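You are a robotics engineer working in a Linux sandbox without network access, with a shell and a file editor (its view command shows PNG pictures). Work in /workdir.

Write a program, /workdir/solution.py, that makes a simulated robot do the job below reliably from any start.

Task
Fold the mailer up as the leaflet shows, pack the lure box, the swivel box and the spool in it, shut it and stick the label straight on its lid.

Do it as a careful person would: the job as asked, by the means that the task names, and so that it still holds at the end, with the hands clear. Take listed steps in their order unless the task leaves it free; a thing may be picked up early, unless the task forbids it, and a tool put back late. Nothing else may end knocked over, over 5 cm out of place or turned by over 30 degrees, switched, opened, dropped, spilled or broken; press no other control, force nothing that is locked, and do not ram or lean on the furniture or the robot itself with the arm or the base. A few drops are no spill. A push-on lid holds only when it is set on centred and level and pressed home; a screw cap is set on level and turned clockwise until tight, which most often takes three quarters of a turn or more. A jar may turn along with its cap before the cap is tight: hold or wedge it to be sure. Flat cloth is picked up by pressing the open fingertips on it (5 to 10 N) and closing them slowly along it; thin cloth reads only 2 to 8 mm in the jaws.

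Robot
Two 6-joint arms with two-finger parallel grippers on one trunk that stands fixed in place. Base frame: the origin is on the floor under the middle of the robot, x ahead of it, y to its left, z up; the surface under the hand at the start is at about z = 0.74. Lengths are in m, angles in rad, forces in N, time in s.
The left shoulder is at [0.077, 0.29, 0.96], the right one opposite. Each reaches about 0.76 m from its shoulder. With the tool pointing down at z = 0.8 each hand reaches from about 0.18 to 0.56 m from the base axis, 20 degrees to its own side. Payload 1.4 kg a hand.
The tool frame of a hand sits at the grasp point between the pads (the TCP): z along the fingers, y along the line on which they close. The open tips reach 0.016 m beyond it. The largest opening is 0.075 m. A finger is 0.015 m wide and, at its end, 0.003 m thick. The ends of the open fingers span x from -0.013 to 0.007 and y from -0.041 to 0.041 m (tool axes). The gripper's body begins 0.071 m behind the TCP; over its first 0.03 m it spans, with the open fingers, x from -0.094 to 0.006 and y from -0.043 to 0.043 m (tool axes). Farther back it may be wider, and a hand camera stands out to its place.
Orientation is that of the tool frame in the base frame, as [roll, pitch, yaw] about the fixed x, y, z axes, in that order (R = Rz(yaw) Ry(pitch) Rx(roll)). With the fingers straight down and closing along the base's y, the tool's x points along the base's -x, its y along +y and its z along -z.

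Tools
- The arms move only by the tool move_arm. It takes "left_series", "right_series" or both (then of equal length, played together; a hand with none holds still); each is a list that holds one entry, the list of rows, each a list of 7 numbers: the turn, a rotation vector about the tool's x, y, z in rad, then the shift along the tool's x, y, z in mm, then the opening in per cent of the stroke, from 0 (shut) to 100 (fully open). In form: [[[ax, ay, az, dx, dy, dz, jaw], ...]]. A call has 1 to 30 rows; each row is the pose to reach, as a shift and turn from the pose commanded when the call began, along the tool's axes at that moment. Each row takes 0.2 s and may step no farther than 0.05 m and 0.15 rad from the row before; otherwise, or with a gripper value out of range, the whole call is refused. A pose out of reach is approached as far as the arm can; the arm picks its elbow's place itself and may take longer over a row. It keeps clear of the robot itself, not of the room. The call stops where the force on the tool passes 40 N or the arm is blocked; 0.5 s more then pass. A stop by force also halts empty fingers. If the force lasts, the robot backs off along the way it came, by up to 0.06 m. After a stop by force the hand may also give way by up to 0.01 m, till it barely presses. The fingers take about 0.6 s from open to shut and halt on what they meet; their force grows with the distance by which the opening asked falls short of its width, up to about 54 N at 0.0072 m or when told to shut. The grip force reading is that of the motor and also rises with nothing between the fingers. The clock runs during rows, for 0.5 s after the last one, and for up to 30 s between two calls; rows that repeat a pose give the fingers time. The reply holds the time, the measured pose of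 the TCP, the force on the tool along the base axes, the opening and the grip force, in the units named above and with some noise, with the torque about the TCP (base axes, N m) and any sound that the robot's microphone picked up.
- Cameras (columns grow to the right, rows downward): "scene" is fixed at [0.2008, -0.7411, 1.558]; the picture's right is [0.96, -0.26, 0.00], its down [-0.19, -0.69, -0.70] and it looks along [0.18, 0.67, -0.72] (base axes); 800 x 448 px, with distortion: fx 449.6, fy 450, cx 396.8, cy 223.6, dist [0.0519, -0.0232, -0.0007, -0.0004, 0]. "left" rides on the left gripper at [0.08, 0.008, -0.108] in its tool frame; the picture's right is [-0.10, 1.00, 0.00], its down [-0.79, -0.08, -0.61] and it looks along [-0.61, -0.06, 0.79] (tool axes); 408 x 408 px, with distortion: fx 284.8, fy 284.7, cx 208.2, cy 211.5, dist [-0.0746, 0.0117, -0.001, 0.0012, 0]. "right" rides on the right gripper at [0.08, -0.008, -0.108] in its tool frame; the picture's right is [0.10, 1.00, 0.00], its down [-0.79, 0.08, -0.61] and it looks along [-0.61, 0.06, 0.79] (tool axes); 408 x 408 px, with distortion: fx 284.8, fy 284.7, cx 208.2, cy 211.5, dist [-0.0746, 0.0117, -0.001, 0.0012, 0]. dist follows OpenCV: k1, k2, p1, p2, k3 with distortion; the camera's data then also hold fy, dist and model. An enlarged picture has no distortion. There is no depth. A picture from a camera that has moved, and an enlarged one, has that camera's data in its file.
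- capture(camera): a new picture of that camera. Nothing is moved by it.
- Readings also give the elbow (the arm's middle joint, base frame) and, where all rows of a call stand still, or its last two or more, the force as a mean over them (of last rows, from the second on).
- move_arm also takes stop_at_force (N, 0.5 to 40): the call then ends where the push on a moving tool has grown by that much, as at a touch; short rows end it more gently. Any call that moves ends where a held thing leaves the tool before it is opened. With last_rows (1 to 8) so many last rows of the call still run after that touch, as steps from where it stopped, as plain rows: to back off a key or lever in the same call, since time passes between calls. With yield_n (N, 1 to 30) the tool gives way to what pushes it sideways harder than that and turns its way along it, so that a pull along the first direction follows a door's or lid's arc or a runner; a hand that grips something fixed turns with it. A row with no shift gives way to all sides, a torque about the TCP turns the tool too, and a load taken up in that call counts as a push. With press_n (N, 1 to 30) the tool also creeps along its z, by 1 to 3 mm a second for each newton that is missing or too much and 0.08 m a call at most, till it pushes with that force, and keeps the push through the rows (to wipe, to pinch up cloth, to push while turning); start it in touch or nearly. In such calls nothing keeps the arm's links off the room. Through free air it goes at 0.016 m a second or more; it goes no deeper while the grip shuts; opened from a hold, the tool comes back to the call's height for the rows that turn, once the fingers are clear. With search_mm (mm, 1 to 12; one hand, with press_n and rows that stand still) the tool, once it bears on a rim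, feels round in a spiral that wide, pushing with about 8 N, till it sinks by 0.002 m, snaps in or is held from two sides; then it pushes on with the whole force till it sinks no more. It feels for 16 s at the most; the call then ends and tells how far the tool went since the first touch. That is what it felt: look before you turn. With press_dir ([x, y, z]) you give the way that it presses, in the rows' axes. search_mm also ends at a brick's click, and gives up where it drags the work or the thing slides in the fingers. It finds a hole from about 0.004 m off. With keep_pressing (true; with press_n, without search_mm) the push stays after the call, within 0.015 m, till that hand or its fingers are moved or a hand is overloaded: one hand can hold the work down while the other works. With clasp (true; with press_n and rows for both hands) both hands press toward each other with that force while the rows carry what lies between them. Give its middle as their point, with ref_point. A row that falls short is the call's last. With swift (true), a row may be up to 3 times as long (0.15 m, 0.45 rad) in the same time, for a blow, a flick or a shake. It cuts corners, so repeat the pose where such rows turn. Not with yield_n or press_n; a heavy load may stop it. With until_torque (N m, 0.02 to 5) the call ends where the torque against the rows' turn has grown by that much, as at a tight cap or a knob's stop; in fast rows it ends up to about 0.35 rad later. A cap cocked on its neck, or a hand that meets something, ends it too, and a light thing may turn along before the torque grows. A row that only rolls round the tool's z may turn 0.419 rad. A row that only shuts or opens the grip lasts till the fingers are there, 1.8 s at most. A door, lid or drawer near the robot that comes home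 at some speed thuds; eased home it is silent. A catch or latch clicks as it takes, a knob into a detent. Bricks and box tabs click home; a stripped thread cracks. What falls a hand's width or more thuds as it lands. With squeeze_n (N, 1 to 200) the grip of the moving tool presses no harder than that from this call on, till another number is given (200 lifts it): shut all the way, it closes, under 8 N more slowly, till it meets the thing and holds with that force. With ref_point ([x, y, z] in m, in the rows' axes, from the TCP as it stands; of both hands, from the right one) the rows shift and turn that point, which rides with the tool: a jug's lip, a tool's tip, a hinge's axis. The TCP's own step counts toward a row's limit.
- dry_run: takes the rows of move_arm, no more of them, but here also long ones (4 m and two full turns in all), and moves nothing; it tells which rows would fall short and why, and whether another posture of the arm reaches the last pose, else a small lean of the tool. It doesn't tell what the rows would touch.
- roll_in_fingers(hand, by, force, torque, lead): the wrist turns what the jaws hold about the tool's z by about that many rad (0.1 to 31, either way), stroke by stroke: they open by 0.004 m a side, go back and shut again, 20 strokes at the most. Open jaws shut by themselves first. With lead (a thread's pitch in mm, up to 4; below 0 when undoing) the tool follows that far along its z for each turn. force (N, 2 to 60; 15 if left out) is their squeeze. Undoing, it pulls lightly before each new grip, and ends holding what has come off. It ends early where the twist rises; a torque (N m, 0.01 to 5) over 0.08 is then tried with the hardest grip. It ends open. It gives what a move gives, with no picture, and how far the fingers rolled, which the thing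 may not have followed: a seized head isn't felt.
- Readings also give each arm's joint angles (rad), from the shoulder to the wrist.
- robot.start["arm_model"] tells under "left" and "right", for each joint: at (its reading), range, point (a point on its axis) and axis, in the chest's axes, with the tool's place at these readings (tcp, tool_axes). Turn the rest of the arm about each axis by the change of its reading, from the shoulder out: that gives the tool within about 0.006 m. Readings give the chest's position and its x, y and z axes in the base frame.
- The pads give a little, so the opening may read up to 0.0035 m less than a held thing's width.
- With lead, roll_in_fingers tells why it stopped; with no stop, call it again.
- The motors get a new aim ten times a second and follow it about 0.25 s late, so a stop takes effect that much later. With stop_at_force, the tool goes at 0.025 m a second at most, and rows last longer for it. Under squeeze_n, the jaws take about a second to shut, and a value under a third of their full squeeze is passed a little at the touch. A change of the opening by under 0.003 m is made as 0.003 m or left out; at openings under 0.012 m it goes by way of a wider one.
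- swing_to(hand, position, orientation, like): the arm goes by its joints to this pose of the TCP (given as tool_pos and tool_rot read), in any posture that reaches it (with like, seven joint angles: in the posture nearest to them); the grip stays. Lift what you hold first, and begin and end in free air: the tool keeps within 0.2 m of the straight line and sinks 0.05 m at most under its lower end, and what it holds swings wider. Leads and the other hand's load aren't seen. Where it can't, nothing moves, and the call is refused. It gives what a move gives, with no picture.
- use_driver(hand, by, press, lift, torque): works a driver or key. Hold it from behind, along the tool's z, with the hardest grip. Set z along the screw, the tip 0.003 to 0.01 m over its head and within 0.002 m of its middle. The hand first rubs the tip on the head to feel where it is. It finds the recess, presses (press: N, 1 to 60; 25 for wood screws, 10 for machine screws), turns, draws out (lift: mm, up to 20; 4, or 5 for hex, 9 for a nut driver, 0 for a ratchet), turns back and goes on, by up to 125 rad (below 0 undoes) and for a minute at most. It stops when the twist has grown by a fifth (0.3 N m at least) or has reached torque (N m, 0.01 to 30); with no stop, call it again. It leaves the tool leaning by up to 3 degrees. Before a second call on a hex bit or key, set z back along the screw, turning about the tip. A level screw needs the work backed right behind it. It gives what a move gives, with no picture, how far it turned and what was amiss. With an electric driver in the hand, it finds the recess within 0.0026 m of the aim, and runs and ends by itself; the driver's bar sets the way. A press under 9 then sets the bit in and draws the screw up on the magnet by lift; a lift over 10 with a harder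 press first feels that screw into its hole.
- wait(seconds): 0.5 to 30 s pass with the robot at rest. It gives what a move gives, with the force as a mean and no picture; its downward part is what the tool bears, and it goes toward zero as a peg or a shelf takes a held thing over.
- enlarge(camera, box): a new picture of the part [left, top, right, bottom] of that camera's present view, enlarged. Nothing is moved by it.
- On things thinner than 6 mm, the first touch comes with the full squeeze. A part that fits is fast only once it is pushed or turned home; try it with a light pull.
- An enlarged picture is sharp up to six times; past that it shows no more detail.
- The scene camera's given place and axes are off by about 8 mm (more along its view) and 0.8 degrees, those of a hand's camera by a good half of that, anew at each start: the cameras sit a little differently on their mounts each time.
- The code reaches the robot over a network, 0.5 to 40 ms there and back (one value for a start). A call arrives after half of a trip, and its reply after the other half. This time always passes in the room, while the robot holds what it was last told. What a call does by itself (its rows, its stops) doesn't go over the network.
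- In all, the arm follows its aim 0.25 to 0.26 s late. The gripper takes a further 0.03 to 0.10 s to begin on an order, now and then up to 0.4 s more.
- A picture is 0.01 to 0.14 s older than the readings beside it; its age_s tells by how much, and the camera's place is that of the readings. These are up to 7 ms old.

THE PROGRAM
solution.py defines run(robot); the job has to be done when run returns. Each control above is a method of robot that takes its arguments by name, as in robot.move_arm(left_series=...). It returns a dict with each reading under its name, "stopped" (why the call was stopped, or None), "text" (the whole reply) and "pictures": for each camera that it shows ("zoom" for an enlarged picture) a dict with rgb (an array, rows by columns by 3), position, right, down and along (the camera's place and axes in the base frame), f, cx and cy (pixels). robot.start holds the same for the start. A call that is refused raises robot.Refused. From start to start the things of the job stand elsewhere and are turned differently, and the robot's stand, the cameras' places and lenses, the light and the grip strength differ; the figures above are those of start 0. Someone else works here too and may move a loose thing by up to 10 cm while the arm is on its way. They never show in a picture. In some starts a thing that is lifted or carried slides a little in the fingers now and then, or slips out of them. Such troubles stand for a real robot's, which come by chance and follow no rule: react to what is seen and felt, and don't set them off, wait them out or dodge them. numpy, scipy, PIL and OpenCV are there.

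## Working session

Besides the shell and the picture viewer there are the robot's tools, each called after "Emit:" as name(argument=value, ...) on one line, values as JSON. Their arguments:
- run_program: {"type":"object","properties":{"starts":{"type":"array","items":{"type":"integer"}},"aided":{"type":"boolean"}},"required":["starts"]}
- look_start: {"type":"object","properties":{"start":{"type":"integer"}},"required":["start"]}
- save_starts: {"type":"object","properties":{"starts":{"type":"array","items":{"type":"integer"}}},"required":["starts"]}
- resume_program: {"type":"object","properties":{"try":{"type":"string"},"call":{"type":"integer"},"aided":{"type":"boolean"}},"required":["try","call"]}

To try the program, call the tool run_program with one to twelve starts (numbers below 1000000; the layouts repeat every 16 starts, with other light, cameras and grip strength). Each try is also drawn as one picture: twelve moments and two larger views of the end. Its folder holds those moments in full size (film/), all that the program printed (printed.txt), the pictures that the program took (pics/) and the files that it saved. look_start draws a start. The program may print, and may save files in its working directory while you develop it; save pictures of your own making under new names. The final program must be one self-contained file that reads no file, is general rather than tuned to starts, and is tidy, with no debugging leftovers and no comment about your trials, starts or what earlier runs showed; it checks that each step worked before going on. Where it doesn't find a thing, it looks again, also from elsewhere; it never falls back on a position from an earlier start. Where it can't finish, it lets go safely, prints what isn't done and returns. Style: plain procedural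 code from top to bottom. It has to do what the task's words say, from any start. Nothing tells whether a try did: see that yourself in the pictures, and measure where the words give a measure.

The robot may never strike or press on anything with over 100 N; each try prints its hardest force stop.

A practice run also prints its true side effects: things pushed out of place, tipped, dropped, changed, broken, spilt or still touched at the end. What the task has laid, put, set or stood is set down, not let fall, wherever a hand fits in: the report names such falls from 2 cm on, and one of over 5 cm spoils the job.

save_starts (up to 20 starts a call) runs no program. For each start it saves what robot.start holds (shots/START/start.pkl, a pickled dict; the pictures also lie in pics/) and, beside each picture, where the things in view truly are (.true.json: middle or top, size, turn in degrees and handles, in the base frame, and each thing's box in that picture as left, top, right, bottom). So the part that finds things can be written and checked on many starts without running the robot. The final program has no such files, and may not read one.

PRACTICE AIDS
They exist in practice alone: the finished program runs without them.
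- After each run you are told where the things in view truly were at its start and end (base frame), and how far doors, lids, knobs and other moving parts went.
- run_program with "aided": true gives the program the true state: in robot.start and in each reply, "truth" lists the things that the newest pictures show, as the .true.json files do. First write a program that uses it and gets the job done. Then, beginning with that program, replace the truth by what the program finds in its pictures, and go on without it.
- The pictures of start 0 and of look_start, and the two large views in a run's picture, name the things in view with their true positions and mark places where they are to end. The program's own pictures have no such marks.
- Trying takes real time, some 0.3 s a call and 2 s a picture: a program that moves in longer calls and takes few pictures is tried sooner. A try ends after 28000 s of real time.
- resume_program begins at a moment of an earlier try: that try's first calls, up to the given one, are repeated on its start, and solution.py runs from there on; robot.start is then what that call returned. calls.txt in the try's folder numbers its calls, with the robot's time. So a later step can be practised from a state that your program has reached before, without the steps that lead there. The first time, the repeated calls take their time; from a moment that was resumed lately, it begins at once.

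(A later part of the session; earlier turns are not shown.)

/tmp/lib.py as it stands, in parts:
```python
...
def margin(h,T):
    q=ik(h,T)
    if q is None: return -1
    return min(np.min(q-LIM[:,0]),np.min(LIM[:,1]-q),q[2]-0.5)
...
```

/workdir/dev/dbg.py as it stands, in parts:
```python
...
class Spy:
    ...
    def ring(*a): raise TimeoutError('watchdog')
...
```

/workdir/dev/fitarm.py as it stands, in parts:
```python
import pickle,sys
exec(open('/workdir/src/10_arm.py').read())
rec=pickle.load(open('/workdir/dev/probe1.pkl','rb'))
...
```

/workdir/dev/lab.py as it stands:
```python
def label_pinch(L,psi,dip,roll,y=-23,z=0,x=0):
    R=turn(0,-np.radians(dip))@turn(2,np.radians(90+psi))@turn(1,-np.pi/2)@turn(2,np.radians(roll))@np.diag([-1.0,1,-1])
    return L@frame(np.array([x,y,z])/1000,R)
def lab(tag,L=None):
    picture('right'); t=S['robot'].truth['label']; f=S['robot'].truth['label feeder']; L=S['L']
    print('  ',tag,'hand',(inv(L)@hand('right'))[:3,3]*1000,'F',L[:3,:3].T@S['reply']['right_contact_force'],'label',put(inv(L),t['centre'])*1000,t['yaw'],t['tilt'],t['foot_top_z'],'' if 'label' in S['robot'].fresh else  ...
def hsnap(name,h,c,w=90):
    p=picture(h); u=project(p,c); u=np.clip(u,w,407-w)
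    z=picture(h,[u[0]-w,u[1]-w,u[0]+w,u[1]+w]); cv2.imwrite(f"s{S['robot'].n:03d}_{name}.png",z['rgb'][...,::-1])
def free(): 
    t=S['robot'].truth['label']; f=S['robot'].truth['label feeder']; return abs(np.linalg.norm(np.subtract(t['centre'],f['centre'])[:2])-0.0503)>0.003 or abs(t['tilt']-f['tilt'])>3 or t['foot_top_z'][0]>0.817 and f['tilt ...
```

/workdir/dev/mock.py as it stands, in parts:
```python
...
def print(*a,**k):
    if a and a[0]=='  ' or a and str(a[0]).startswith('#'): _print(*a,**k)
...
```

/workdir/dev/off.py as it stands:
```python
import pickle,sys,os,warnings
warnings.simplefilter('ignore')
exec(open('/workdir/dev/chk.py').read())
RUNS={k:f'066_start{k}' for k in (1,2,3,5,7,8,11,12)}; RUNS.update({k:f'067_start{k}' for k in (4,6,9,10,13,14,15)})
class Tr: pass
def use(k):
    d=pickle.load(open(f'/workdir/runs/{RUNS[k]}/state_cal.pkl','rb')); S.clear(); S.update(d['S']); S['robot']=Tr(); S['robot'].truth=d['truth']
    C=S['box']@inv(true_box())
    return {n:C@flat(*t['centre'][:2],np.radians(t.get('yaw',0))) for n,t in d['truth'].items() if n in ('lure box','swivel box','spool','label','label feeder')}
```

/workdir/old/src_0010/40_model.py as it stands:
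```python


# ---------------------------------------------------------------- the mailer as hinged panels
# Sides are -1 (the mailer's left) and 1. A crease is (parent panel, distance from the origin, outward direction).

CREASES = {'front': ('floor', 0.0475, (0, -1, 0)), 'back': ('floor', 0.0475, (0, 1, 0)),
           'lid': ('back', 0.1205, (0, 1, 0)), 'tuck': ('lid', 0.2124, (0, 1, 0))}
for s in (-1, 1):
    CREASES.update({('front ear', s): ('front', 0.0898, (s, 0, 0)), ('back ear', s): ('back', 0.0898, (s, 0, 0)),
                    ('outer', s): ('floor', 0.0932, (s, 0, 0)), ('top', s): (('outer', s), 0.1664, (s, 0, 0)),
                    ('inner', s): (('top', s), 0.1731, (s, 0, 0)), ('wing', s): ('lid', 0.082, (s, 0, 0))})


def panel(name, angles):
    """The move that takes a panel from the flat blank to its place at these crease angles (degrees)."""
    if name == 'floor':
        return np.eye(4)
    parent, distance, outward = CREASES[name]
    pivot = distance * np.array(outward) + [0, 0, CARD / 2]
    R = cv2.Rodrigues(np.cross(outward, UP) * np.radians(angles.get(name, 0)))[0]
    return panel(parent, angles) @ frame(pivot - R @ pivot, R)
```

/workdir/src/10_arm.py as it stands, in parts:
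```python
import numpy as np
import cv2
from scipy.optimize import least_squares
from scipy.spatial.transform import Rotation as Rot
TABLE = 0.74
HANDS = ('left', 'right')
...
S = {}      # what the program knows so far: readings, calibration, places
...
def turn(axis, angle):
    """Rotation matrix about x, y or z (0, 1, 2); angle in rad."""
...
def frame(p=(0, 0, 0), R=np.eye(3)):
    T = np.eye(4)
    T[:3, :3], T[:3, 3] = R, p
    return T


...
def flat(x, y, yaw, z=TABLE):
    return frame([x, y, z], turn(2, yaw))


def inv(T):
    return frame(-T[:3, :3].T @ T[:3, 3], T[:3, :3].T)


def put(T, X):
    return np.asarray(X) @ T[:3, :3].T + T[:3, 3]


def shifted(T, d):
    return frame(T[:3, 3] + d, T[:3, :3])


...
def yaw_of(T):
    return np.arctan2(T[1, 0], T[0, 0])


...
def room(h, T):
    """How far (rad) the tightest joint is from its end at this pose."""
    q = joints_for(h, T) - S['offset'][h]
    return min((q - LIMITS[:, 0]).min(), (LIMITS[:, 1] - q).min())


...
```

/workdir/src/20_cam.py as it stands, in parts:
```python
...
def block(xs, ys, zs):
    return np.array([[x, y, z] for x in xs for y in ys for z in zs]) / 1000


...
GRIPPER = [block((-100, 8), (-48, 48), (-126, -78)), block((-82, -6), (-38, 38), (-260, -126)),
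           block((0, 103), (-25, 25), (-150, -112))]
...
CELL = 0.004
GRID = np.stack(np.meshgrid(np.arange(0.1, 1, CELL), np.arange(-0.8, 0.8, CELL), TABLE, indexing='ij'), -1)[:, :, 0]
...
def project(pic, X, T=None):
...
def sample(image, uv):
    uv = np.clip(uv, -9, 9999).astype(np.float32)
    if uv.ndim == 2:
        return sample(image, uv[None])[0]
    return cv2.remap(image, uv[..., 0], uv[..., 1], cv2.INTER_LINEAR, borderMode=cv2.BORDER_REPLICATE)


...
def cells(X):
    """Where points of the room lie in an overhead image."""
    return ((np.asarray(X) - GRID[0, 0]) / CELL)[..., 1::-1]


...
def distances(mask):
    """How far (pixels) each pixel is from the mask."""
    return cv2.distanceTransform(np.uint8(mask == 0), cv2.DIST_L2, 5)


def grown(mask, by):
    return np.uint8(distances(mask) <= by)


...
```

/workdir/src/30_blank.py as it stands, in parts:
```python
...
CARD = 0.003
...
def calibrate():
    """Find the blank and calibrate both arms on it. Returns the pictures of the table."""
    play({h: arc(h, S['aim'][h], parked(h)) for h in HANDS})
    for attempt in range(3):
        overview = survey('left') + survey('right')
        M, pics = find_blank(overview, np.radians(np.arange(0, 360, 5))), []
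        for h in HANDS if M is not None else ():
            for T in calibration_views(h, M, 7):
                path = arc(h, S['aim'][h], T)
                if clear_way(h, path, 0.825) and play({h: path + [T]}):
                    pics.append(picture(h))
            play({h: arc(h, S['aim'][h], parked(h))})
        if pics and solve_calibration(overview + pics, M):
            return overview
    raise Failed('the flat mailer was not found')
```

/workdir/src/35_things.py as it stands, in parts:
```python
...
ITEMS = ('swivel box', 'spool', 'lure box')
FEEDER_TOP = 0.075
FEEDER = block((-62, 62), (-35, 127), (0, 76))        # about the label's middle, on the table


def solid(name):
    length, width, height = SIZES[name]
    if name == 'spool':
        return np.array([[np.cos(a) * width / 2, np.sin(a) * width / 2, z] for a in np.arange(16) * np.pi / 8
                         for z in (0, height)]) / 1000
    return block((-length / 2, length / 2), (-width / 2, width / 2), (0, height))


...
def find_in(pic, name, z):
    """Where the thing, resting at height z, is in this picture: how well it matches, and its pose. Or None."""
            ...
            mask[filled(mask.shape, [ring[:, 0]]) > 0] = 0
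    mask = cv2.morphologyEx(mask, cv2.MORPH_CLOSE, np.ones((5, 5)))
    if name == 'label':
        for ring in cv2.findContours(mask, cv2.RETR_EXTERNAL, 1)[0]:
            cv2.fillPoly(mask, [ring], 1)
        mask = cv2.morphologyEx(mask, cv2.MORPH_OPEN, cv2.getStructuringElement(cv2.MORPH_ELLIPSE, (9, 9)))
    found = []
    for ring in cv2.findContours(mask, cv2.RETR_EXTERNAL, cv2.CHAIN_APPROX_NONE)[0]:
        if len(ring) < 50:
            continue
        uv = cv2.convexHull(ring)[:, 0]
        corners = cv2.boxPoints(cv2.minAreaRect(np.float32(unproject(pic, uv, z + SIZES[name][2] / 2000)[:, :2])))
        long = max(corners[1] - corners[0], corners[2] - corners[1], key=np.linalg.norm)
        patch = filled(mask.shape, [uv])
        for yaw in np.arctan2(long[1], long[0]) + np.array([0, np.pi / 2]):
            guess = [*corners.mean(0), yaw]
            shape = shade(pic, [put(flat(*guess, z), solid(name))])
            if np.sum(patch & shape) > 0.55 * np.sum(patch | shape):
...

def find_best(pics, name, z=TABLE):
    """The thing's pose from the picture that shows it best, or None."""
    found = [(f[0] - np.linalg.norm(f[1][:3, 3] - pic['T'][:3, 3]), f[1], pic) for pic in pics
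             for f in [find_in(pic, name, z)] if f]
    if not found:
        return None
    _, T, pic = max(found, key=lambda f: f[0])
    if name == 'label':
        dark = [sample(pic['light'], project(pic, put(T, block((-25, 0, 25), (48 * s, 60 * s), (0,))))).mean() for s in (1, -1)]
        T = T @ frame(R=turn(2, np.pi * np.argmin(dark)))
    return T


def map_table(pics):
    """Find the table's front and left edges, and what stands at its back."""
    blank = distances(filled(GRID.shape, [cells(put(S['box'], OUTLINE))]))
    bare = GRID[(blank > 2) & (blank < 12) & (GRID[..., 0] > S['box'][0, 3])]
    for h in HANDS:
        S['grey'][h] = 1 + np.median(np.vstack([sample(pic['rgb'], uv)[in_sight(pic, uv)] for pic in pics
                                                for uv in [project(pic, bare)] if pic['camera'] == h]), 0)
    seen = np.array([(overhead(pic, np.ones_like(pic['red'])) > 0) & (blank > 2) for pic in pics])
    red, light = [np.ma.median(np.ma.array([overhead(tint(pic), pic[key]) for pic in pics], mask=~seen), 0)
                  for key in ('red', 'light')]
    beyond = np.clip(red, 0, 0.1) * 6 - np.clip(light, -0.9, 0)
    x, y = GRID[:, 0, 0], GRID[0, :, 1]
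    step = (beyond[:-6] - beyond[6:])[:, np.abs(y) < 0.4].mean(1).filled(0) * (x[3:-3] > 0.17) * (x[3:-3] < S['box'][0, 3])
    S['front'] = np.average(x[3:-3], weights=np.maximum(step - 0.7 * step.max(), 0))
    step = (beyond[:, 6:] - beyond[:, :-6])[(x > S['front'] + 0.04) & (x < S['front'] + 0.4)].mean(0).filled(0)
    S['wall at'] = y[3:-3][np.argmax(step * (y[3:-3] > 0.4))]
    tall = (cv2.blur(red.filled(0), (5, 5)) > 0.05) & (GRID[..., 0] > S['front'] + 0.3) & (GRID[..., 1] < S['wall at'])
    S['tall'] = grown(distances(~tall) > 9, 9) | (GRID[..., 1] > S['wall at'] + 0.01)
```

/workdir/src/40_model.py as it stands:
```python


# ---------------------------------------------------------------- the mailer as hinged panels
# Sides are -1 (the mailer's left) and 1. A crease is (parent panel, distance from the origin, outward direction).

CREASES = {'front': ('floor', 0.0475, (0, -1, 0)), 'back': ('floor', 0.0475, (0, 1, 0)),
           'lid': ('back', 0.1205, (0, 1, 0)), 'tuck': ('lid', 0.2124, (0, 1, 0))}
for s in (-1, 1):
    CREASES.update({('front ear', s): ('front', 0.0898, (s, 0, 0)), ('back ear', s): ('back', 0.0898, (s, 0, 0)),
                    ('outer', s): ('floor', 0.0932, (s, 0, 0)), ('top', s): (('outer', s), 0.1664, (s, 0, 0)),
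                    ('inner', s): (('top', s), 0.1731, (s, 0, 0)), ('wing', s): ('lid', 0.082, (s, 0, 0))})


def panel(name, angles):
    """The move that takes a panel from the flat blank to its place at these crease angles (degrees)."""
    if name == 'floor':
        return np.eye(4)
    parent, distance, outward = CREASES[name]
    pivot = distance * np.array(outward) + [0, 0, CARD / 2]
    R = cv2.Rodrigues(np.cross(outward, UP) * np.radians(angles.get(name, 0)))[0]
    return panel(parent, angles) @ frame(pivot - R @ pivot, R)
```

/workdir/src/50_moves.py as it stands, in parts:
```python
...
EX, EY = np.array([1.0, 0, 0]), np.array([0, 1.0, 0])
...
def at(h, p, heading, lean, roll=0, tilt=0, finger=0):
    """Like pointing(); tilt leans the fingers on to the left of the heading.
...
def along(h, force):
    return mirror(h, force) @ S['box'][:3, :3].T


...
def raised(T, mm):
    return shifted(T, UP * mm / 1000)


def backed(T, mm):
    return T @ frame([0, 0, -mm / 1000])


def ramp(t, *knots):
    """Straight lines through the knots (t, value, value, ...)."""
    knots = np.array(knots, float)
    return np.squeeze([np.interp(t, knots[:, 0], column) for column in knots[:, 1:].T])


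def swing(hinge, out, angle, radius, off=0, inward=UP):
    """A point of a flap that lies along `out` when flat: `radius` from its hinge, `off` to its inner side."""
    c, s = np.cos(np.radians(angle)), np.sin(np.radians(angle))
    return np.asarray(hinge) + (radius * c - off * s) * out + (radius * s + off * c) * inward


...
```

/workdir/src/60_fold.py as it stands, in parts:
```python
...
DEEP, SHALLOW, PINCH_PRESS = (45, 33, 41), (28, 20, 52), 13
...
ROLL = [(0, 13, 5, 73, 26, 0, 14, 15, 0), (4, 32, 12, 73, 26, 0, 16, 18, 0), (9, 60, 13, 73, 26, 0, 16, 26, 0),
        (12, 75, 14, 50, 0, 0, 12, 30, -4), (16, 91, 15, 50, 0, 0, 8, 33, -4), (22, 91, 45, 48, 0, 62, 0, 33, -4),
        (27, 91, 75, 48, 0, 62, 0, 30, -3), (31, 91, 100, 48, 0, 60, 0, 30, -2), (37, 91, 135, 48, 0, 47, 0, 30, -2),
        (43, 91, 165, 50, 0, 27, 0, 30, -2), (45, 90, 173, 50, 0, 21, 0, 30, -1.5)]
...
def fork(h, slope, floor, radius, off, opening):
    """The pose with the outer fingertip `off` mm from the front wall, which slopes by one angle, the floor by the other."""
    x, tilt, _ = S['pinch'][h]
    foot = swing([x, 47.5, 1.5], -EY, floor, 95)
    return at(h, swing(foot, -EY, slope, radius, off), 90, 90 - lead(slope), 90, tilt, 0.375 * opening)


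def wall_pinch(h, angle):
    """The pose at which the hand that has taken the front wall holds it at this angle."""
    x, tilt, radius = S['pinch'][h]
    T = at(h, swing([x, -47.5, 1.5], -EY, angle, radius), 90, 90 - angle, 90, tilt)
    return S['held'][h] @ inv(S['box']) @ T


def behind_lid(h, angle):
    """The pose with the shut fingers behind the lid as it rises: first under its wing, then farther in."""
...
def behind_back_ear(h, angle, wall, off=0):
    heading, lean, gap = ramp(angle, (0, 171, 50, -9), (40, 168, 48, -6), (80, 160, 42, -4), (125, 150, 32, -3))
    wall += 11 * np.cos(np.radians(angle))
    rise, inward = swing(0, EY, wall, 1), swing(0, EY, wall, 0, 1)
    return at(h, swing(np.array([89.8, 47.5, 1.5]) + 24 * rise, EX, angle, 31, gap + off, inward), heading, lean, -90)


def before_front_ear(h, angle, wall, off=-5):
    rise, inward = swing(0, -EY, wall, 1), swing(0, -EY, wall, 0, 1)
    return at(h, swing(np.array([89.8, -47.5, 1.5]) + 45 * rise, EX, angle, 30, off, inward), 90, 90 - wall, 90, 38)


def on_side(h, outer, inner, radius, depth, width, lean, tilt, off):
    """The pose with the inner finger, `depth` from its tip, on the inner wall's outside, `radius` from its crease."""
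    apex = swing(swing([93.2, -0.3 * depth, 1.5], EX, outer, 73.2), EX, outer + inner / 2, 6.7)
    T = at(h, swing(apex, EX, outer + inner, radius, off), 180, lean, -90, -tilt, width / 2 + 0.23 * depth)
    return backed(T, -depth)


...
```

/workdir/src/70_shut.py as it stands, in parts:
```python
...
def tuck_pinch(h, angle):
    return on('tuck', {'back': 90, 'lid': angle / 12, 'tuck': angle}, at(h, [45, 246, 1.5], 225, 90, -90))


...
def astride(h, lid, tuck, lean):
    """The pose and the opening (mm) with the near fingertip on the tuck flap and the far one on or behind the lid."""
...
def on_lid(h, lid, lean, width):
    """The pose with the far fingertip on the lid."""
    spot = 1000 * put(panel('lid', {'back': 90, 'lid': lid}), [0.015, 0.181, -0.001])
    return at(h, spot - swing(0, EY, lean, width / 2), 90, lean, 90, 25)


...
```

View /workdir/v/mos.png

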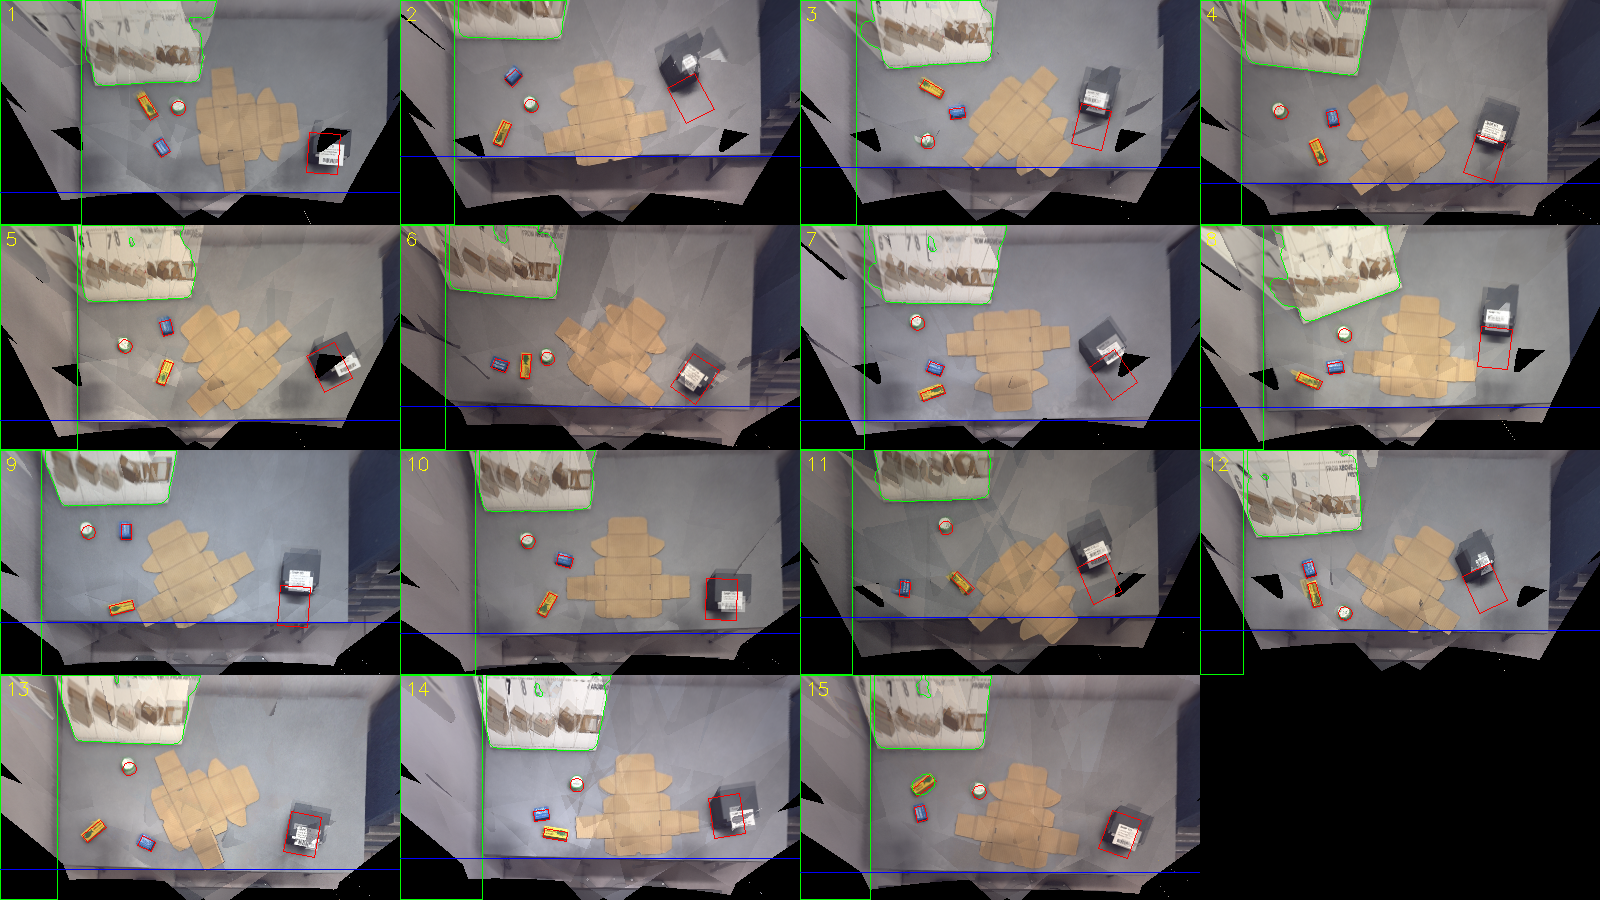

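```bash
cd /workdir && cat > /tmp/m.py <<'E'
exec(open('/workdir/dev/off.py').read())
rows=[]
for k in (9,4,13,10):
    tr=use(k); pics=S['overview']; map_table(pics)
    for p in pics:
        f=find_in(p,'label',TABLE+FEEDER_TOP)
        if f and len(rows)<8:
            u=project(p,f[1][:3,3]); im=cv2.getRectSubPix(p['rgb'],(130,130),tuple(map(float,u))); im=cv2.resize(im,None,fx=3,fy=3,interpolation=cv2.INTER_CUBIC)[...,::-1].copy()
            cv2.polylines(im,[cv2.convexHull(np.int32((project(p,put(f[1],solid('label')))-u+65)*3))],True,(0,0,255)); cv2.putText(im,f'{k} {f[0]:.2f}',(5,20),0,0.6,(0,255,255)); rows.append(im)
cv2.imwrite('v/mos.png',np.vstack([np.hstack(rows[i:i+4]) for i in range(0,8,4)]))
E
python3 /tmp/m.py; cat dev/e30.py
```

```text
def run(robot):
    def body():
        resume(robot,'/workdir/runs/051_start0/state_S.pkl'); h='right'
        L=S['L']=flat(0.443,-0.424,np.radians(-69),0.815)@frame([-0.002,-0.017,0]); R=L[:3,:3]
        A=(22,35,-90); T=label_pinch(L,*A,y=-21,z=5); print(np.degrees(room(h,T)),np.degrees(room(h,backed(T,30))))
        travel(h,raised(backed(T,35),20),jaw=35); go(h,backed(T,28),T,step=0.01,rest=1)
        hsnap('at',h,T[:3,3]); lab('at')
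        go(h,T,jaw=0,rest=4); lab('shut'); hsnap('shut',h,T[:3,3]); mark('pinched')
        for d in (5,10,15,20,30,45):
            move(h,shifted(T,R@[0,-0.4*d/1000,d/1000]),step=0.003,rest=2); lab(f'pull {d}')
            if d in (10,20,45): hsnap('pulled',h,S['aim'][h][:3,3],120)
        mark('lifted')
    guarded(body,600)
--
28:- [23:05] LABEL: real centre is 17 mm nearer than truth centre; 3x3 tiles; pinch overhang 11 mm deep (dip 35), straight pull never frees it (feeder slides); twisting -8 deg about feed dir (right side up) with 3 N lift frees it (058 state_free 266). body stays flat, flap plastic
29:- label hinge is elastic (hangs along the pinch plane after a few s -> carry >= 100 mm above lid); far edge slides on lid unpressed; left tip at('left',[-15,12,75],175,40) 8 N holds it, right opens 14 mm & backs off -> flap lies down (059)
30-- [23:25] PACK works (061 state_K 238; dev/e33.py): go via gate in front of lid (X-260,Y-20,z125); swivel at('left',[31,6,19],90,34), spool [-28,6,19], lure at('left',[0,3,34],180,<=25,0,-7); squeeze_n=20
```

View /workdir/v/mos.png

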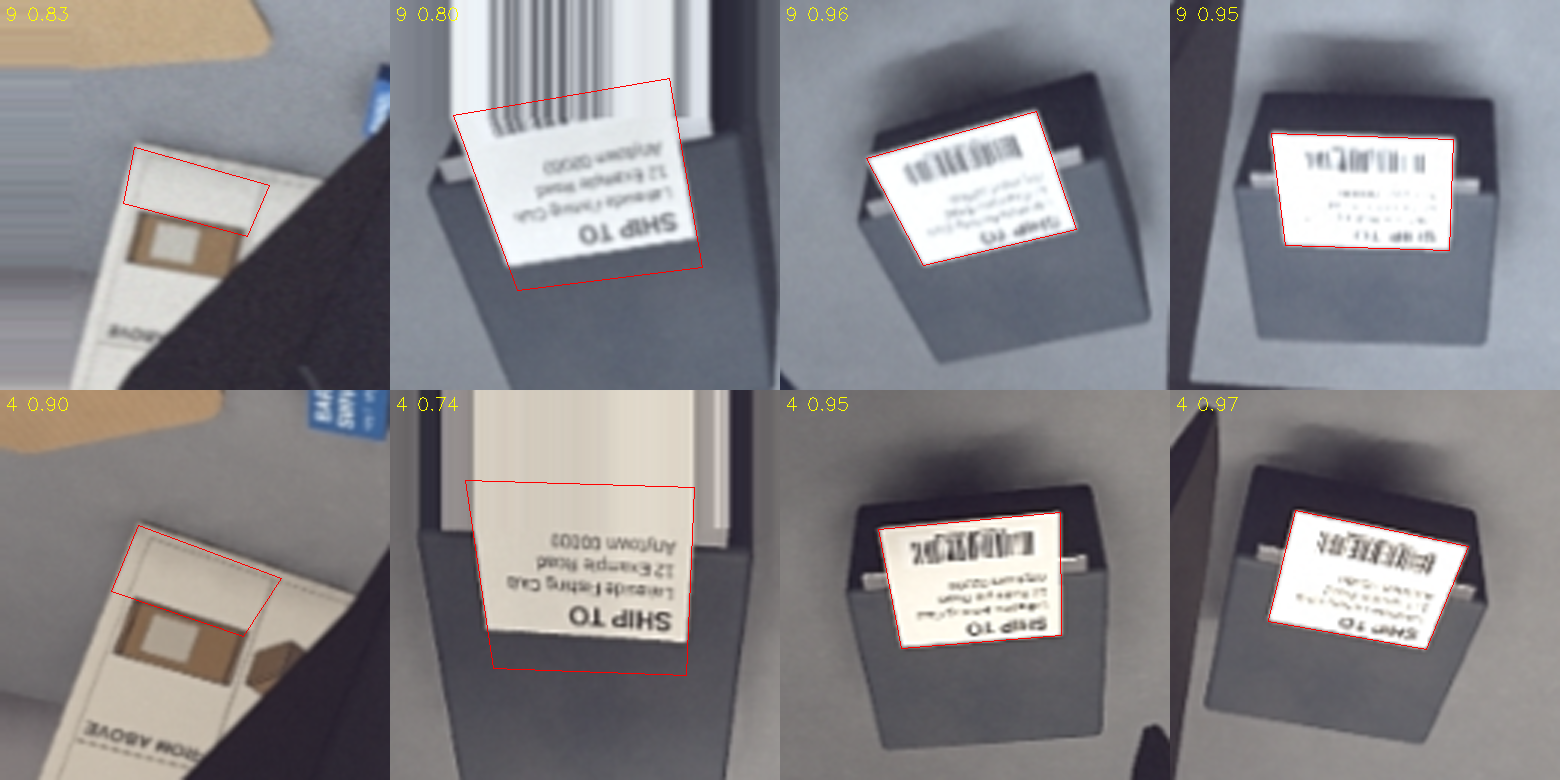

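```bash
cd /workdir && python3 - <<'E'
p='src/35_things.py'; s=open(p).read()
s=s.replace("""FEEDER_TOP = 0.075
FEEDER = block((-62, 62), (-35, 127), (0, 76))        # about the label's middle, on the table


def solid(name):
    length""","""FEEDER_TOP = TABLE + 0.075


def solid(name):
    \"\"\"The corners of a thing; those of the feeder are given from the middle of its label.\"\"\"
    if name == 'feeder':
        return block((-62, 62), (-34, 111), (-75, 1))
    length""")
s=s.replace("""        if len(ring) < 50:
            continue""","""        if len(ring) < 50 or ring.min() < 2 or ring.max() > len(mask) - 3:
            continue""")
s=s[:s.index("def find_best")]+'''def find_best(pics, name, z=TABLE):
    """The thing's pose from the picture that shows it best, or None. Its y points away from the robot."""
    found = [(f[0] - 0.5 * np.linalg.norm(f[1][:3, 3] - pic['T'][:3, 3]), f[1]) for pic in pics
             for f in [find_in(pic, name, z)] if f and f[1][0, 3] < S['front'] + 0.5]
    T = max(found, key=lambda f: f[0], default=(0, None))[1]
    return T if T is None or T[0, 1] > 0 else T @ frame(R=turn(2, np.pi))


'''+s[s.index("def map_table"):]
s=s.replace("""    S['tall'] = grown(distances(~tall) > 9, 9) | (GRID[..., 1] > S['wall at'] + 0.01)
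""","""    S['open'] = CELL * distances(tall & grown(distances(~tall) > 14, 22) | (GRID[..., 1] > S['left edge'] + 0.012))
""").replace("S['wall at']","S['left edge']").replace("S['front']","S['front edge']")
open(p,'w').write(s)
E
cat > src/45_plan.py <<'E'


# ---------------------------------------------------------------- room to move

def studded(corners):
    """The corners of a solid and points between them."""
    return np.unique(((corners[:, None] + corners) / 2).reshape(-1, 3).round(3), axis=0)


OPEN_FINGERS = np.array([[x, s * y, z] for s in (-1, 1) for x, y, z in [
    (0, 41, 0), (6, 45, -29), (-22, 43, -15), (-39, 45, -29), (-66, 52, -53), (6, 52, -53)]]) / 1000
BODY = np.vstack([studded(corners) for corners in GRIPPER])


def hand_points(T, jaw=100):
    fingers = OPEN_FINGERS - np.sign(OPEN_FINGERS) * [0, 0.000375 * (100 - jaw), 0]
    return put(T, np.vstack([fingers, BODY]))


def clearance(X, but=()):
    """How far each point is from the wall, the leaflet, the robot's stand and the things on the table."""
    gap = np.minimum(sample(S['open'], cells(X)), X[:, 0] - 0.13)
    for name, T in S['place'].items():
        if name not in but:
            corners, inside = solid(name), put(inv(T), X)
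            gap = np.minimum(gap, np.maximum(corners.min(0) - inside, inside - corners.max(0)).max(1))
    return gap


def tightness(margins):
    """A cost that grows fast as the smallest of these margins (m) shrinks."""
    return np.sum(np.exp(-np.clip(margins, -0.2, 1) / 0.008))


def reach(h, T):
    """The room in the joints as a margin."""
    return 0.15 * room(h, T)


def card_points(angles):
    """Points on the mailer, in its frame."""
    return np.vstack([put(panel(name, angles), studded(slab)) for name, slab in SLABS.items()])


def best_place(poses, angles, yaws, but=(), cost=lambda M: 0):
    """The mailer's place at which the hands have most room for these poses, a list of (hand, pose, opening)."""
    poses = [(h, inv(S['box']) @ T, jaw) for h, T, jaw in poses]
    hands, card = np.array([hand_points(T, jaw) for _, T, jaw in poses]), card_points(angles)

    def price(x, y, yaw):
        M = flat(x, y, np.radians(yaw))
        over = S['front edge'] + 0.012 - put(M, SLABS['floor'])[:, 0].min()
        gaps = clearance(put(M, hands.reshape(-1, 3)), but).reshape(len(poses), -1).min(1)
        return (tightness([reach(h, M @ T) for h, T, _ in poses]) + tightness(gaps) + cost(M) + 1e5 * max(over, 0)
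                + 3 * tightness(clearance(put(M, card), but).min()))

    xs = max(0.36, S['front edge'] + 0.062) + np.arange(0, 0.13, 0.025)
    x, y, yaw = min(((x, y, yaw) for x in xs for y in np.arange(-0.15, 0.16, 0.03) for yaw in yaws), key=lambda v: price(*v))
    x, y, yaw = min(((x + dx, y + dy, yaw + d) for dx in (-0.016, -0.008, 0, 0.008, 0.016) for dy in (-0.015, 0, 0.015)
                     for d in (-3, 0, 3)), key=lambda v: price(*v))
    return flat(x, y, np.radians(yaw))
E
python3 - <<'E'
p='/workdir/src/40_model.py'; s=open(p).read()
s=s.replace('''

def panel(name''','''

def slab(*corners):
    return np.array([(x, y, z) for x, y in corners for z in (0, 1000 * CARD)]) / 1000


SLABS = {'floor': block((-93.2, 93.2), (-47.5, 47.5), (0, 3)), 'front': block((-90, 90), (-120.5, -47.5), (0, 3)),
         'back': block((-90, 90), (47.5, 120.5), (0, 3)), 'lid': block((-82.5, 82.5), (120.5, 212.4), (0, 3)),
         'tuck': slab(*[(s * x, y) for s in (-1, 1) for x, y in ((77.4, 212.4), (77.4, 262), (71, 274), (58, 280))])}
for s in (-1, 1):
    EAR = slab((89.8, 51), (133.2, 52), (133.2, 102.5), (108.6, 117.3), (89.8, 118.7)) * [s, 1, 1]
    SLABS.update({('back ear', s): EAR, ('front ear', s): EAR * [1, -1, 1],
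                  ('outer', s): block((93.2 * s, 166.4 * s), (-49, 49), (0, 3)),
                  ('top', s): block((166.4 * s, 173.1 * s), (-44.7, 44.7), (0, 3)),
                  ('inner', s): slab((173.1, -44.7), (244.2, -41.7), (244.2, 41.7), (173.1, 44.7)) * [s, 1, 1],
                  ('wing', s): slab((82, 122), (103, 127.8), (123.4, 139.9), (146, 163), (146, 183.5), (82, 206.3)) * [s, 1, 1]})


def panel(name''')
open(p,'w').write(s)
E
cat > /tmp/m.py <<'E'
exec(open('/workdir/dev/off.py').read())
def front_edge(angle, beyond=0):
    return at('left', swing([34, 47.5, 0], -EY, angle, 168 + beyond), 90, ramp(angle,(20,10),(65,30)), 90, finger=37.5)
def keys():
    S['held']={h:S['box'] for h in HANDS}; S['pinch']={h:DEEP for h in HANDS}
    P=[('holder','right',at('right',[42,102,2],178,45),0)]+[('peel%d'%a,'left',front_edge(a,9),100) for a in (0,25,50,80)]
    P+=[('forkV','left',fork('left',34,34,r,-22,80),80) for r in (94,41)]
    for h in HANDS:
        P+=[('fork',h,fork(h,86,0,96,-21,55),55),('pinch',h,wall_pinch(h,90),0)]
        P+=[('bear',h,at(h,[156,90,6],171,50,-90),0),('bear2',h,behind_back_ear(h,125,28),0)]
        P+=[('fear0',h,backed(before_front_ear(h,0,82,-16),70),0),('fear1',h,before_front_ear(h,175,82),0)]
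        P+=[('roll0',h,shifted(on_side(h,*ramp(0,*ROLL)),along(h,0.018*EX)),0)]+[('roll%d'%t,h,on_side(h,*ramp(t,*ROLL)),60*(t>16)) for t in (9,22,31,45)]
    P+=[('back%d'%t,'right',behind_lid('right',t),0) for t in (25,58,80,98)]
    return P
for k in sorted(RUNS):
    tr=use(k); pics=S['overview']; map_table(pics); t=time.time()
    S['place']={n:find_best(pics,n) for n in ITEMS}; S['place']['feeder']=find_best([p for p in pics if p['camera']=='right'],'label',FEEDER_TOP)
    def cost(M):
        g=put(M,[-0.034,-0.1205,0])[0]-S['front edge']; return 3*(-0.022<g<0.018)
    M=best_place([p[1:] for p in keys()],{},(-106,-98,-90,-82,-74),ITEMS,cost); S['box']=M
    r=sorted((round(np.degrees(room(h,T))),n+h[0]) for n,h,T,j in keys())[:4]; c=sorted((round(1000*clearance(hand_points(T,j),ITEMS).min()),n+h[0]) for n,h,T,j in keys())[:2]
    print(k,'edge %.3f'%S['front edge'],M[:2,3]*1000,round(np.degrees(yaw_of(M))),r,c,'card',round(1000*clearance(put(M,card_points({})),ITEMS).min()),round(time.time()-t,1))
E
python3 /tmp/m.py
```

```text
1 edge 0.228 [427. -75.] -98 [(17, 'back58r'), (19, 'back80r'), (23, 'bearl'), (23, 'peel80l')] [(15, 'bearl'), (17, 'forkVl')] card 31 0.8
2 edge 0.374 [452.9  90. ] -90 [(15, 'forkVl'), (17, 'holderr'), (19, 'fear0l'), (20, 'bearl')] [(23, 'forkVl'), (31, 'back25r')] card 113 0.8
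3 edge 0.326 [413.1  45. ] -101 [(9, 'bearl'), (9, 'fear0l'), (13, 'forkVl'), (19, 'forkVl')] [(12, 'forkVl'), (22, 'back25r')] card 53 0.7
4 edge 0.266 [452.  60.] -93 [(14, 'bearl'), (18, 'forkVl'), (23, 'fear0l'), (24, 'back58r')] [(22, 'roll0r'), (29, 'forkVl')] card 41 0.8
5 edge 0.214 [451. -60.] -95 [(16, 'back58r'), (18, 'back80r'), (19, 'peel80l'), (20, 'bearl')] [(33, 'forkVl'), (42, 'back25r')] card 38 0.7
6 edge 0.274 [460.  45.] -90 [(20, 'back58r'), (20, 'back80r'), (22, 'forkVl'), (23, 'holderr')] [(31, 'forkVl'), (32, 'roll0r')] card 49 0.8
7 edge 0.217 [393.  15.] -106 [(4, 'bearl'), (14, 'fear0l'), (14, 'forkVl'), (20, 'forkVl')] [(8, 'forkVl'), (9, 'bearr')] card 26 0.8
8 edge 0.269 [426.  15.] -95 [(20, 'back58r'), (20, 'back80r'), (20, 'forkVl'), (26, 'forkVl')] [(8, 'forkVl'), (10, 'bearl')] card 13 0.8
9 edge 0.306 [460.3  60. ] -90 [(19, 'holderr'), (20, 'back80r'), (20, 'forkVl'), (21, 'back58r')] [(31, 'forkVl'), (40, 'back25r')] card 46 0.8
10 edge 0.266 [451. -45.] -95 [(18, 'back58r'), (18, 'bearl'), (19, 'back80r'), (25, 'peel80l')] [(33, 'forkVl'), (40, 'back25r')] card 51 0.8
11 edge 0.327 [413.9  45. ] -101 [(8, 'bearl'), (13, 'forkVl'), (14, 'fear0l'), (20, 'forkVl')] [(12, 'back25r'), (12, 'forkVl')] card 105 0.9
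12 edge 0.274 [460.  60.] -90 [(20, 'holderr'), (21, 'bearl'), (21, 'forkVl'), (22, 'back58r')] [(7, 'bearr'), (11, 'roll0r')] card 15 0.8
13 edge 0.219 [451. -15.] -95 [(17, 'back58r'), (17, 'bearl'), (18, 'back80r'), (25, 'back98r')] [(20, 'roll0r'), (33, 'forkVl')] card 35 0.8Traceback (most recent call last):
  File "/tmp/m.py", line 20, in <module>
    M=best_place([p[1:] for p in keys()],{},(-106,-98,-90,-82,-74),ITEMS,cost); S['box']=M
  File "<string>", line 58, in best_place
  File "<string>", line 58, in <lambda>
  File "<string>", line 53, in price
  File "<string>", line 25, in clearance
  File "<string>", line 50, in inv
TypeError: 'NoneType' object is not subscriptable
```

```bash
cd /workdir && python3 - <<'E'
p='src/45_plan.py'; s=open(p).read()
i=s.index("    xs = max(0.36")
s=s[:i]+'''    tried = {v: price(*v) for v in product(np.arange(0.37, 0.53, 0.025), np.arange(-0.15, 0.16, 0.035), yaws)}
    for step in (1, 0.5, 0.5):
        for v in sorted(tried, key=tried.get)[:int(4 * step)]:
            tried.update({w: price(*w) for w in product(*[(c - step * d, c, c + step * d) for c, d in zip(v, (0.012, 0.016, 4))])})
    x, y, yaw = min(tried, key=tried.get)
    return flat(x, y, np.radians(yaw))
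'''
open(p,'w').write(s)
p='src/10_arm.py'; s=open(p).read()
s=s.replace("import numpy as np\nimport cv2\n","from itertools import product\n\nimport cv2\nimport numpy as np\n")
open(p,'w').write(s)
p='/tmp/m.py'; s=open(p).read()
s=s.replace("return 3*(-0.022<g<0.018)","return tightness(abs(g+0.002)-0.01)").replace("(-106,-98,-90,-82,-74)","(-102,-92,-82)")
s=s.replace("    def cost(M)","    if S['place']['feeder'] is None: S['place']['feeder']=raised(tr['label'],75)\n    def cost(M)")
open(p,'w').write(s)
E
python3 /tmp/m.py
```

```text
1 edge 0.228 [426. -80.] -98 [(17, 'back58r'), (19, 'back80r'), (21, 'peel80l'), (23, 'bearl')] [(16, 'bearl'), (16, 'forkVl')] card 34 1.0
2 edge 0.374 [451.  95.] -90 [(14, 'forkVl'), (16, 'holderr'), (17, 'fear0l'), (20, 'bearl')] [(22, 'forkVl'), (36, 'back25r')] card 114 0.9
3 edge 0.326 [414.  44.] -100 [(11, 'fear0l'), (13, 'forkVl'), (15, 'bearl'), (19, 'forkVl')] [(10, 'forkVl'), (18, 'back25r')] card 52 0.8
4 edge 0.266 [463.  52.] -90 [(19, 'holderr'), (21, 'forkVl'), (22, 'back58r'), (22, 'back80r')] [(22, 'roll0r'), (34, 'forkVl')] card 35 0.8
5 edge 0.214 [451. -64.] -96 [(14, 'bearl'), (16, 'back58r'), (17, 'peel80l'), (18, 'back80r')] [(35, 'forkVl'), (39, 'bearr')] card 47 0.8
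6 edge 0.274 [463.  44.] -90 [(20, 'back58r'), (20, 'back80r'), (21, 'holderr'), (23, 'bearl')] [(32, 'roll0r'), (34, 'forkVl')] card 49 0.8
7 edge 0.217 [438. -26.] -98 [(13, 'bearl'), (17, 'back58r'), (18, 'back80r'), (25, 'back98r')] [(7, 'bearr'), (12, 'back25r')] card 17 0.8
8 edge 0.269 [420.  14.] -96 [(19, 'forkVl'), (20, 'back58r'), (21, 'back80r'), (25, 'forkVl')] [(4, 'forkVl'), (11, 'bearl')] card 20 0.8
9 edge 0.306 [463.  52.] -90 [(19, 'holderr'), (20, 'back58r'), (20, 'back80r'), (21, 'bearl')] [(34, 'forkVl'), (40, 'back25r')] card 46 0.9
10 edge 0.266 [457. -45.] -94 [(18, 'back58r'), (19, 'back80r'), (19, 'bearl'), (22, 'peel80l')] [(36, 'forkVl'), (47, 'roll0r')] card 44 0.9
11 edge 0.327 [470.  57.] -90 [(12, 'holderr'), (15, 'bearl'), (18, 'back58r'), (18, 'back80r')] [(19, 'back25r'), (25, 'bearr')] card 50 0.9
12 edge 0.274 [439.  76.] -94 [(14, 'bearl'), (15, 'forkVl'), (17, 'fear0l'), (22, 'forkVl')] [(6, 'bearr'), (12, 'back25r')] card 16 0.8
13 edge 0.219 [445. -10.] -96 [(16, 'bearl'), (18, 'back58r'), (18, 'back80r'), (25, 'back98r')] [(22, 'roll0r'), (29, 'forkVl')] card 36 0.8
14 edge 0.264 [438. -69.] -98 [(12, 'bearl'), (19, 'back58r'), (20, 'back80r'), (20, 'peel80l')] [(25, 'bearr'), (28, 'forkVl')] card 40 0.8
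15 edge 0.208 [457. -45.] -94 [(15, 'back58r'), (16, 'back80r'), (18, 'bearl'), (22, 'back98r')] [(36, 'forkVl'), (45, 'bearl')] card 48 1.0
```

```bash
cd /workdir
cat > /tmp/m.py <<'E'
exec(open('/workdir/dev/off.py').read()); exec(open('/workdir/dev/lab.py').read())
def shut(h): return [(h,backed(tuck_pinch(h,0),65),50),(h,tuck_pinch(h,0),0),(h,tuck_pinch(h,70),0)]+[(h,astride(h,*p)[0],80) for p in ((6,25,10),(10,120,12),(58,121,24))]+[(h,raised(astride(h,6,25,10)[0],40),90),(h,on_lid(h,92,24,75),100)]
def lay(psi,dip):
    T=label_pinch(S['box']@frame([0.019,0,0.0745]),psi,dip,-90,-20,7); return [('right',X,20) for X in (T,raised(T,80),shifted(T,-0.035*S['box'][:3,1]))]
for k in (0,1,2,3,5,6,7,11,12,15):
    if k==0: continue
    tr=use(k); pics=S['overview']; map_table(pics); S['place']={'feeder':raised(tr['label'],75)}; L=S['place']['feeder']
    opts={(psi,dip):min(np.degrees(room('right',X)) for T in [label_pinch(L,psi,dip,-90,-21,5)] for X in (T,backed(T,35),raised(T,60))) for psi in (0,10,20,30,40,50) for dip in (35,45,55)}
    print(k,'edge %.3f'%S['front edge'],{o:round(v) for o,v in opts.items() if v>8 and o[1]<50})
    for h in HANDS:
      for psi in (20,40):
        P=shut(h)+lay(psi,40); M0=S['box']; M=best_place(P,{'back':90,'front':90,('outer',1):90,('outer',-1):90},(-100,-85,-70,-55))
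        print('   ',h,psi,M[:2,3]*1000,round(np.degrees(yaw_of(M))),[round(np.degrees(room(hh,M@inv(M0)@T))) for hh,T,_ in P],round(1000*min(clearance(hand_points(M@inv(M0)@T)).min() for _,T,_ in P)))
E
python3 /tmp/m.py
```

```text
1 edge 0.228 {(0, 35): 23, (0, 45): 29, (10, 35): 34, (10, 45): 40, (20, 35): 31, (20, 45): 40, (30, 35): 29, (30, 45): 34, (40, 35): 15, (40, 45): 16}
    left 20 [482.  36.] -49 [54, 64, 28, 32, 50, 66, 21, 68, 43, 43, 45] 60
    left 40 [482.  36.] -49 [54, 64, 28, 32, 50, 66, 21, 68, 33, 33, 32] 60
    right 20 [ 470. -166.] -104 [8, 25, 10, 28, 50, 50, 18, 40, 12, 12, 9] 55
    right 40 [458. -99.] -98 [12, 28, 11, 27, 50, 53, 17, 44, 15, 15, 13] 68
2 edge 0.374 {(0, 35): 50, (0, 45): 44, (10, 35): 40, (10, 45): 23, (20, 35): 12}
    left 20 [489.  60.] -47 [55, 66, 25, 35, 52, 67, 24, 65, 46, 46, 47] 68
    left 40 [489.  68.] -47 [55, 65, 24, 35, 53, 68, 25, 66, 33, 33, 32] 68
    right 20 [ 464. -126.] -100 [9, 26, 11, 27, 49, 52, 17, 42, 13, 13, 11] 53
    right 40 [464. -99.] -100 [14, 30, 12, 27, 50, 55, 17, 45, 16, 16, 14] 70
3 edge 0.326 {(0, 35): 28, (0, 45): 28, (10, 35): 31, (10, 45): 32, (20, 35): 35, (20, 45): 35, (30, 35): 38, (30, 45): 40, (40, 35): 36, (40, 45): 39, (50, 35): 26, (50, 45): 30}
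    left 20 [489.  68.] -47 [54, 64, 25, 34, 52, 69, 24, 69, 43, 43, 45] 68
    left 40 [489.  68.] -47 [54, 64, 25, 34, 52, 69, 24, 69, 36, 36, 35] 68
    right 20 [ 445. -107.] -96 [9, 26, 10, 28, 50, 50, 18, 40, 12, 12, 10] 40
    right 40 [452. -80.] -96 [12, 29, 12, 27, 49, 55, 17, 45, 15, 15, 14] 67
5 edge 0.214 {(0, 35): 33, (0, 45): 43, (10, 35): 24, (10, 45): 24}
    left 20 [489.  44.] -47 [59, 67, 24, 36, 54, 70, 25, 69, 45, 45, 47] 68
    left 40 [489.  44.] -47 [59, 67, 24, 36, 54, 70, 25, 69, 31, 31, 30] 68
    right 20 [ 476. -166.] -104 [9, 26, 10, 29, 51, 51, 19, 41, 12, 12, 10] 61
    right 40 [ 476. -107.] -100 [12, 29, 11, 27, 50, 56, 16, 47, 15, 15, 13] 82
6 edge 0.274 {(50, 35): 8, (50, 45): 13}
    left 20 [489.  84.] -47 [50, 61, 25, 33, 51, 68, 23, 69, 44, 44, 45] 68
    left 40 [489.  87.] -47 [50, 61, 25, 33, 51, 68, 23, 68, 34, 34, 34] 68
    right 20 [438. -45.] -89 [10, 27, 10, 28, 51, 56, 17, 46, 13, 13, 11] 45
    right 40 [414.   6.] -85 [14, 30, 11, 27, 51, 59, 16, 50, 16, 16, 15] 62
7 edge 0.217 {(0, 35): 32, (0, 45): 43, (10, 35): 31, (10, 45): 35, (20, 35): 15, (20, 45): 15}
    left 20 [489.  44.] -47 [59, 67, 25, 36, 53, 69, 25, 69, 48, 48, 49] 68
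    left 40 [489.  44.] -47 [59, 67, 25, 36, 53, 69, 25, 69, 30, 30, 29] 68
    right 20 [452. -99.] -96 [10, 26, 11, 28, 50, 52, 17, 42, 13, 13, 11] 47
    right 40 [452. -72.] -96 [14, 30, 12, 27, 50, 55, 17, 46, 16, 16, 15] 67
11 edge 0.327 {(0, 35): 46, (0, 45): 54, (10, 35): 38, (10, 45): 47, (20, 35): 32, (20, 45): 40, (30, 35): 26, (30, 45): 19}
    left 20 [489.  60.] -47 [55, 66, 25, 35, 52, 69, 24, 68, 41, 41, 42] 68
    left 40 [489.  68.] -47 [55, 66, 24, 35, 53, 70, 25, 68, 34, 34, 33] 68
    right 20 [ 445. -134.] -98 [6, 23, 11, 27, 49, 47, 17, 37, 10, 10, 8] 37
    right 40 [ 445. -107.] -98 [11, 27, 11, 27, 49, 49, 18, 40, 13, 13, 12] 55
12 edge 0.274 {(0, 35): 36, (0, 45): 44, (10, 35): 39, (10, 45): 48, (20, 35): 33, (20, 45): 42, (30, 35): 29, (30, 45): 37, (40, 35): 17, (40, 45): 15}
    left 20 [489.  87.] -47 [50, 61, 25, 33, 51, 68, 23, 69, 42, 42, 44] 68
    left 40 [489.  95.] -47 [49, 61, 24, 33, 51, 69, 23, 67, 36, 36, 35] 68
    right 20 [432. -45.] -89 [10, 27, 11, 27, 50, 54, 17, 45, 12, 12, 10] 39
    right 40 [408.  -2.] -85 [13, 29, 12, 27, 50, 56, 16, 47, 16, 16, 14] 56
15 edge 0.208 {(0, 45): 10, (10, 35): 12, (10, 45): 18, (20, 35): 22, (20, 45): 27, (30, 35): 26, (30, 45): 34, (40, 35): 22, (40, 45): 29, (50, 35): 21, (50, 45): 27}
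    left 20 [489.  52.] -47 [56, 66, 26, 34, 52, 68, 24, 68, 42, 42, 44] 68
    left 40 [489.  60.] -47 [56, 66, 25, 35, 53, 69, 25, 68, 30, 30, 29] 68
    right 20 [ 476. -150.] -100 [8, 26, 8, 30, 52, 53, 19, 43, 12, 12, 10] 65
    right 40 [414.  -2.] -83 [12, 29, 9, 28, 52, 58, 17, 48, 14, 14, 13] 68
```

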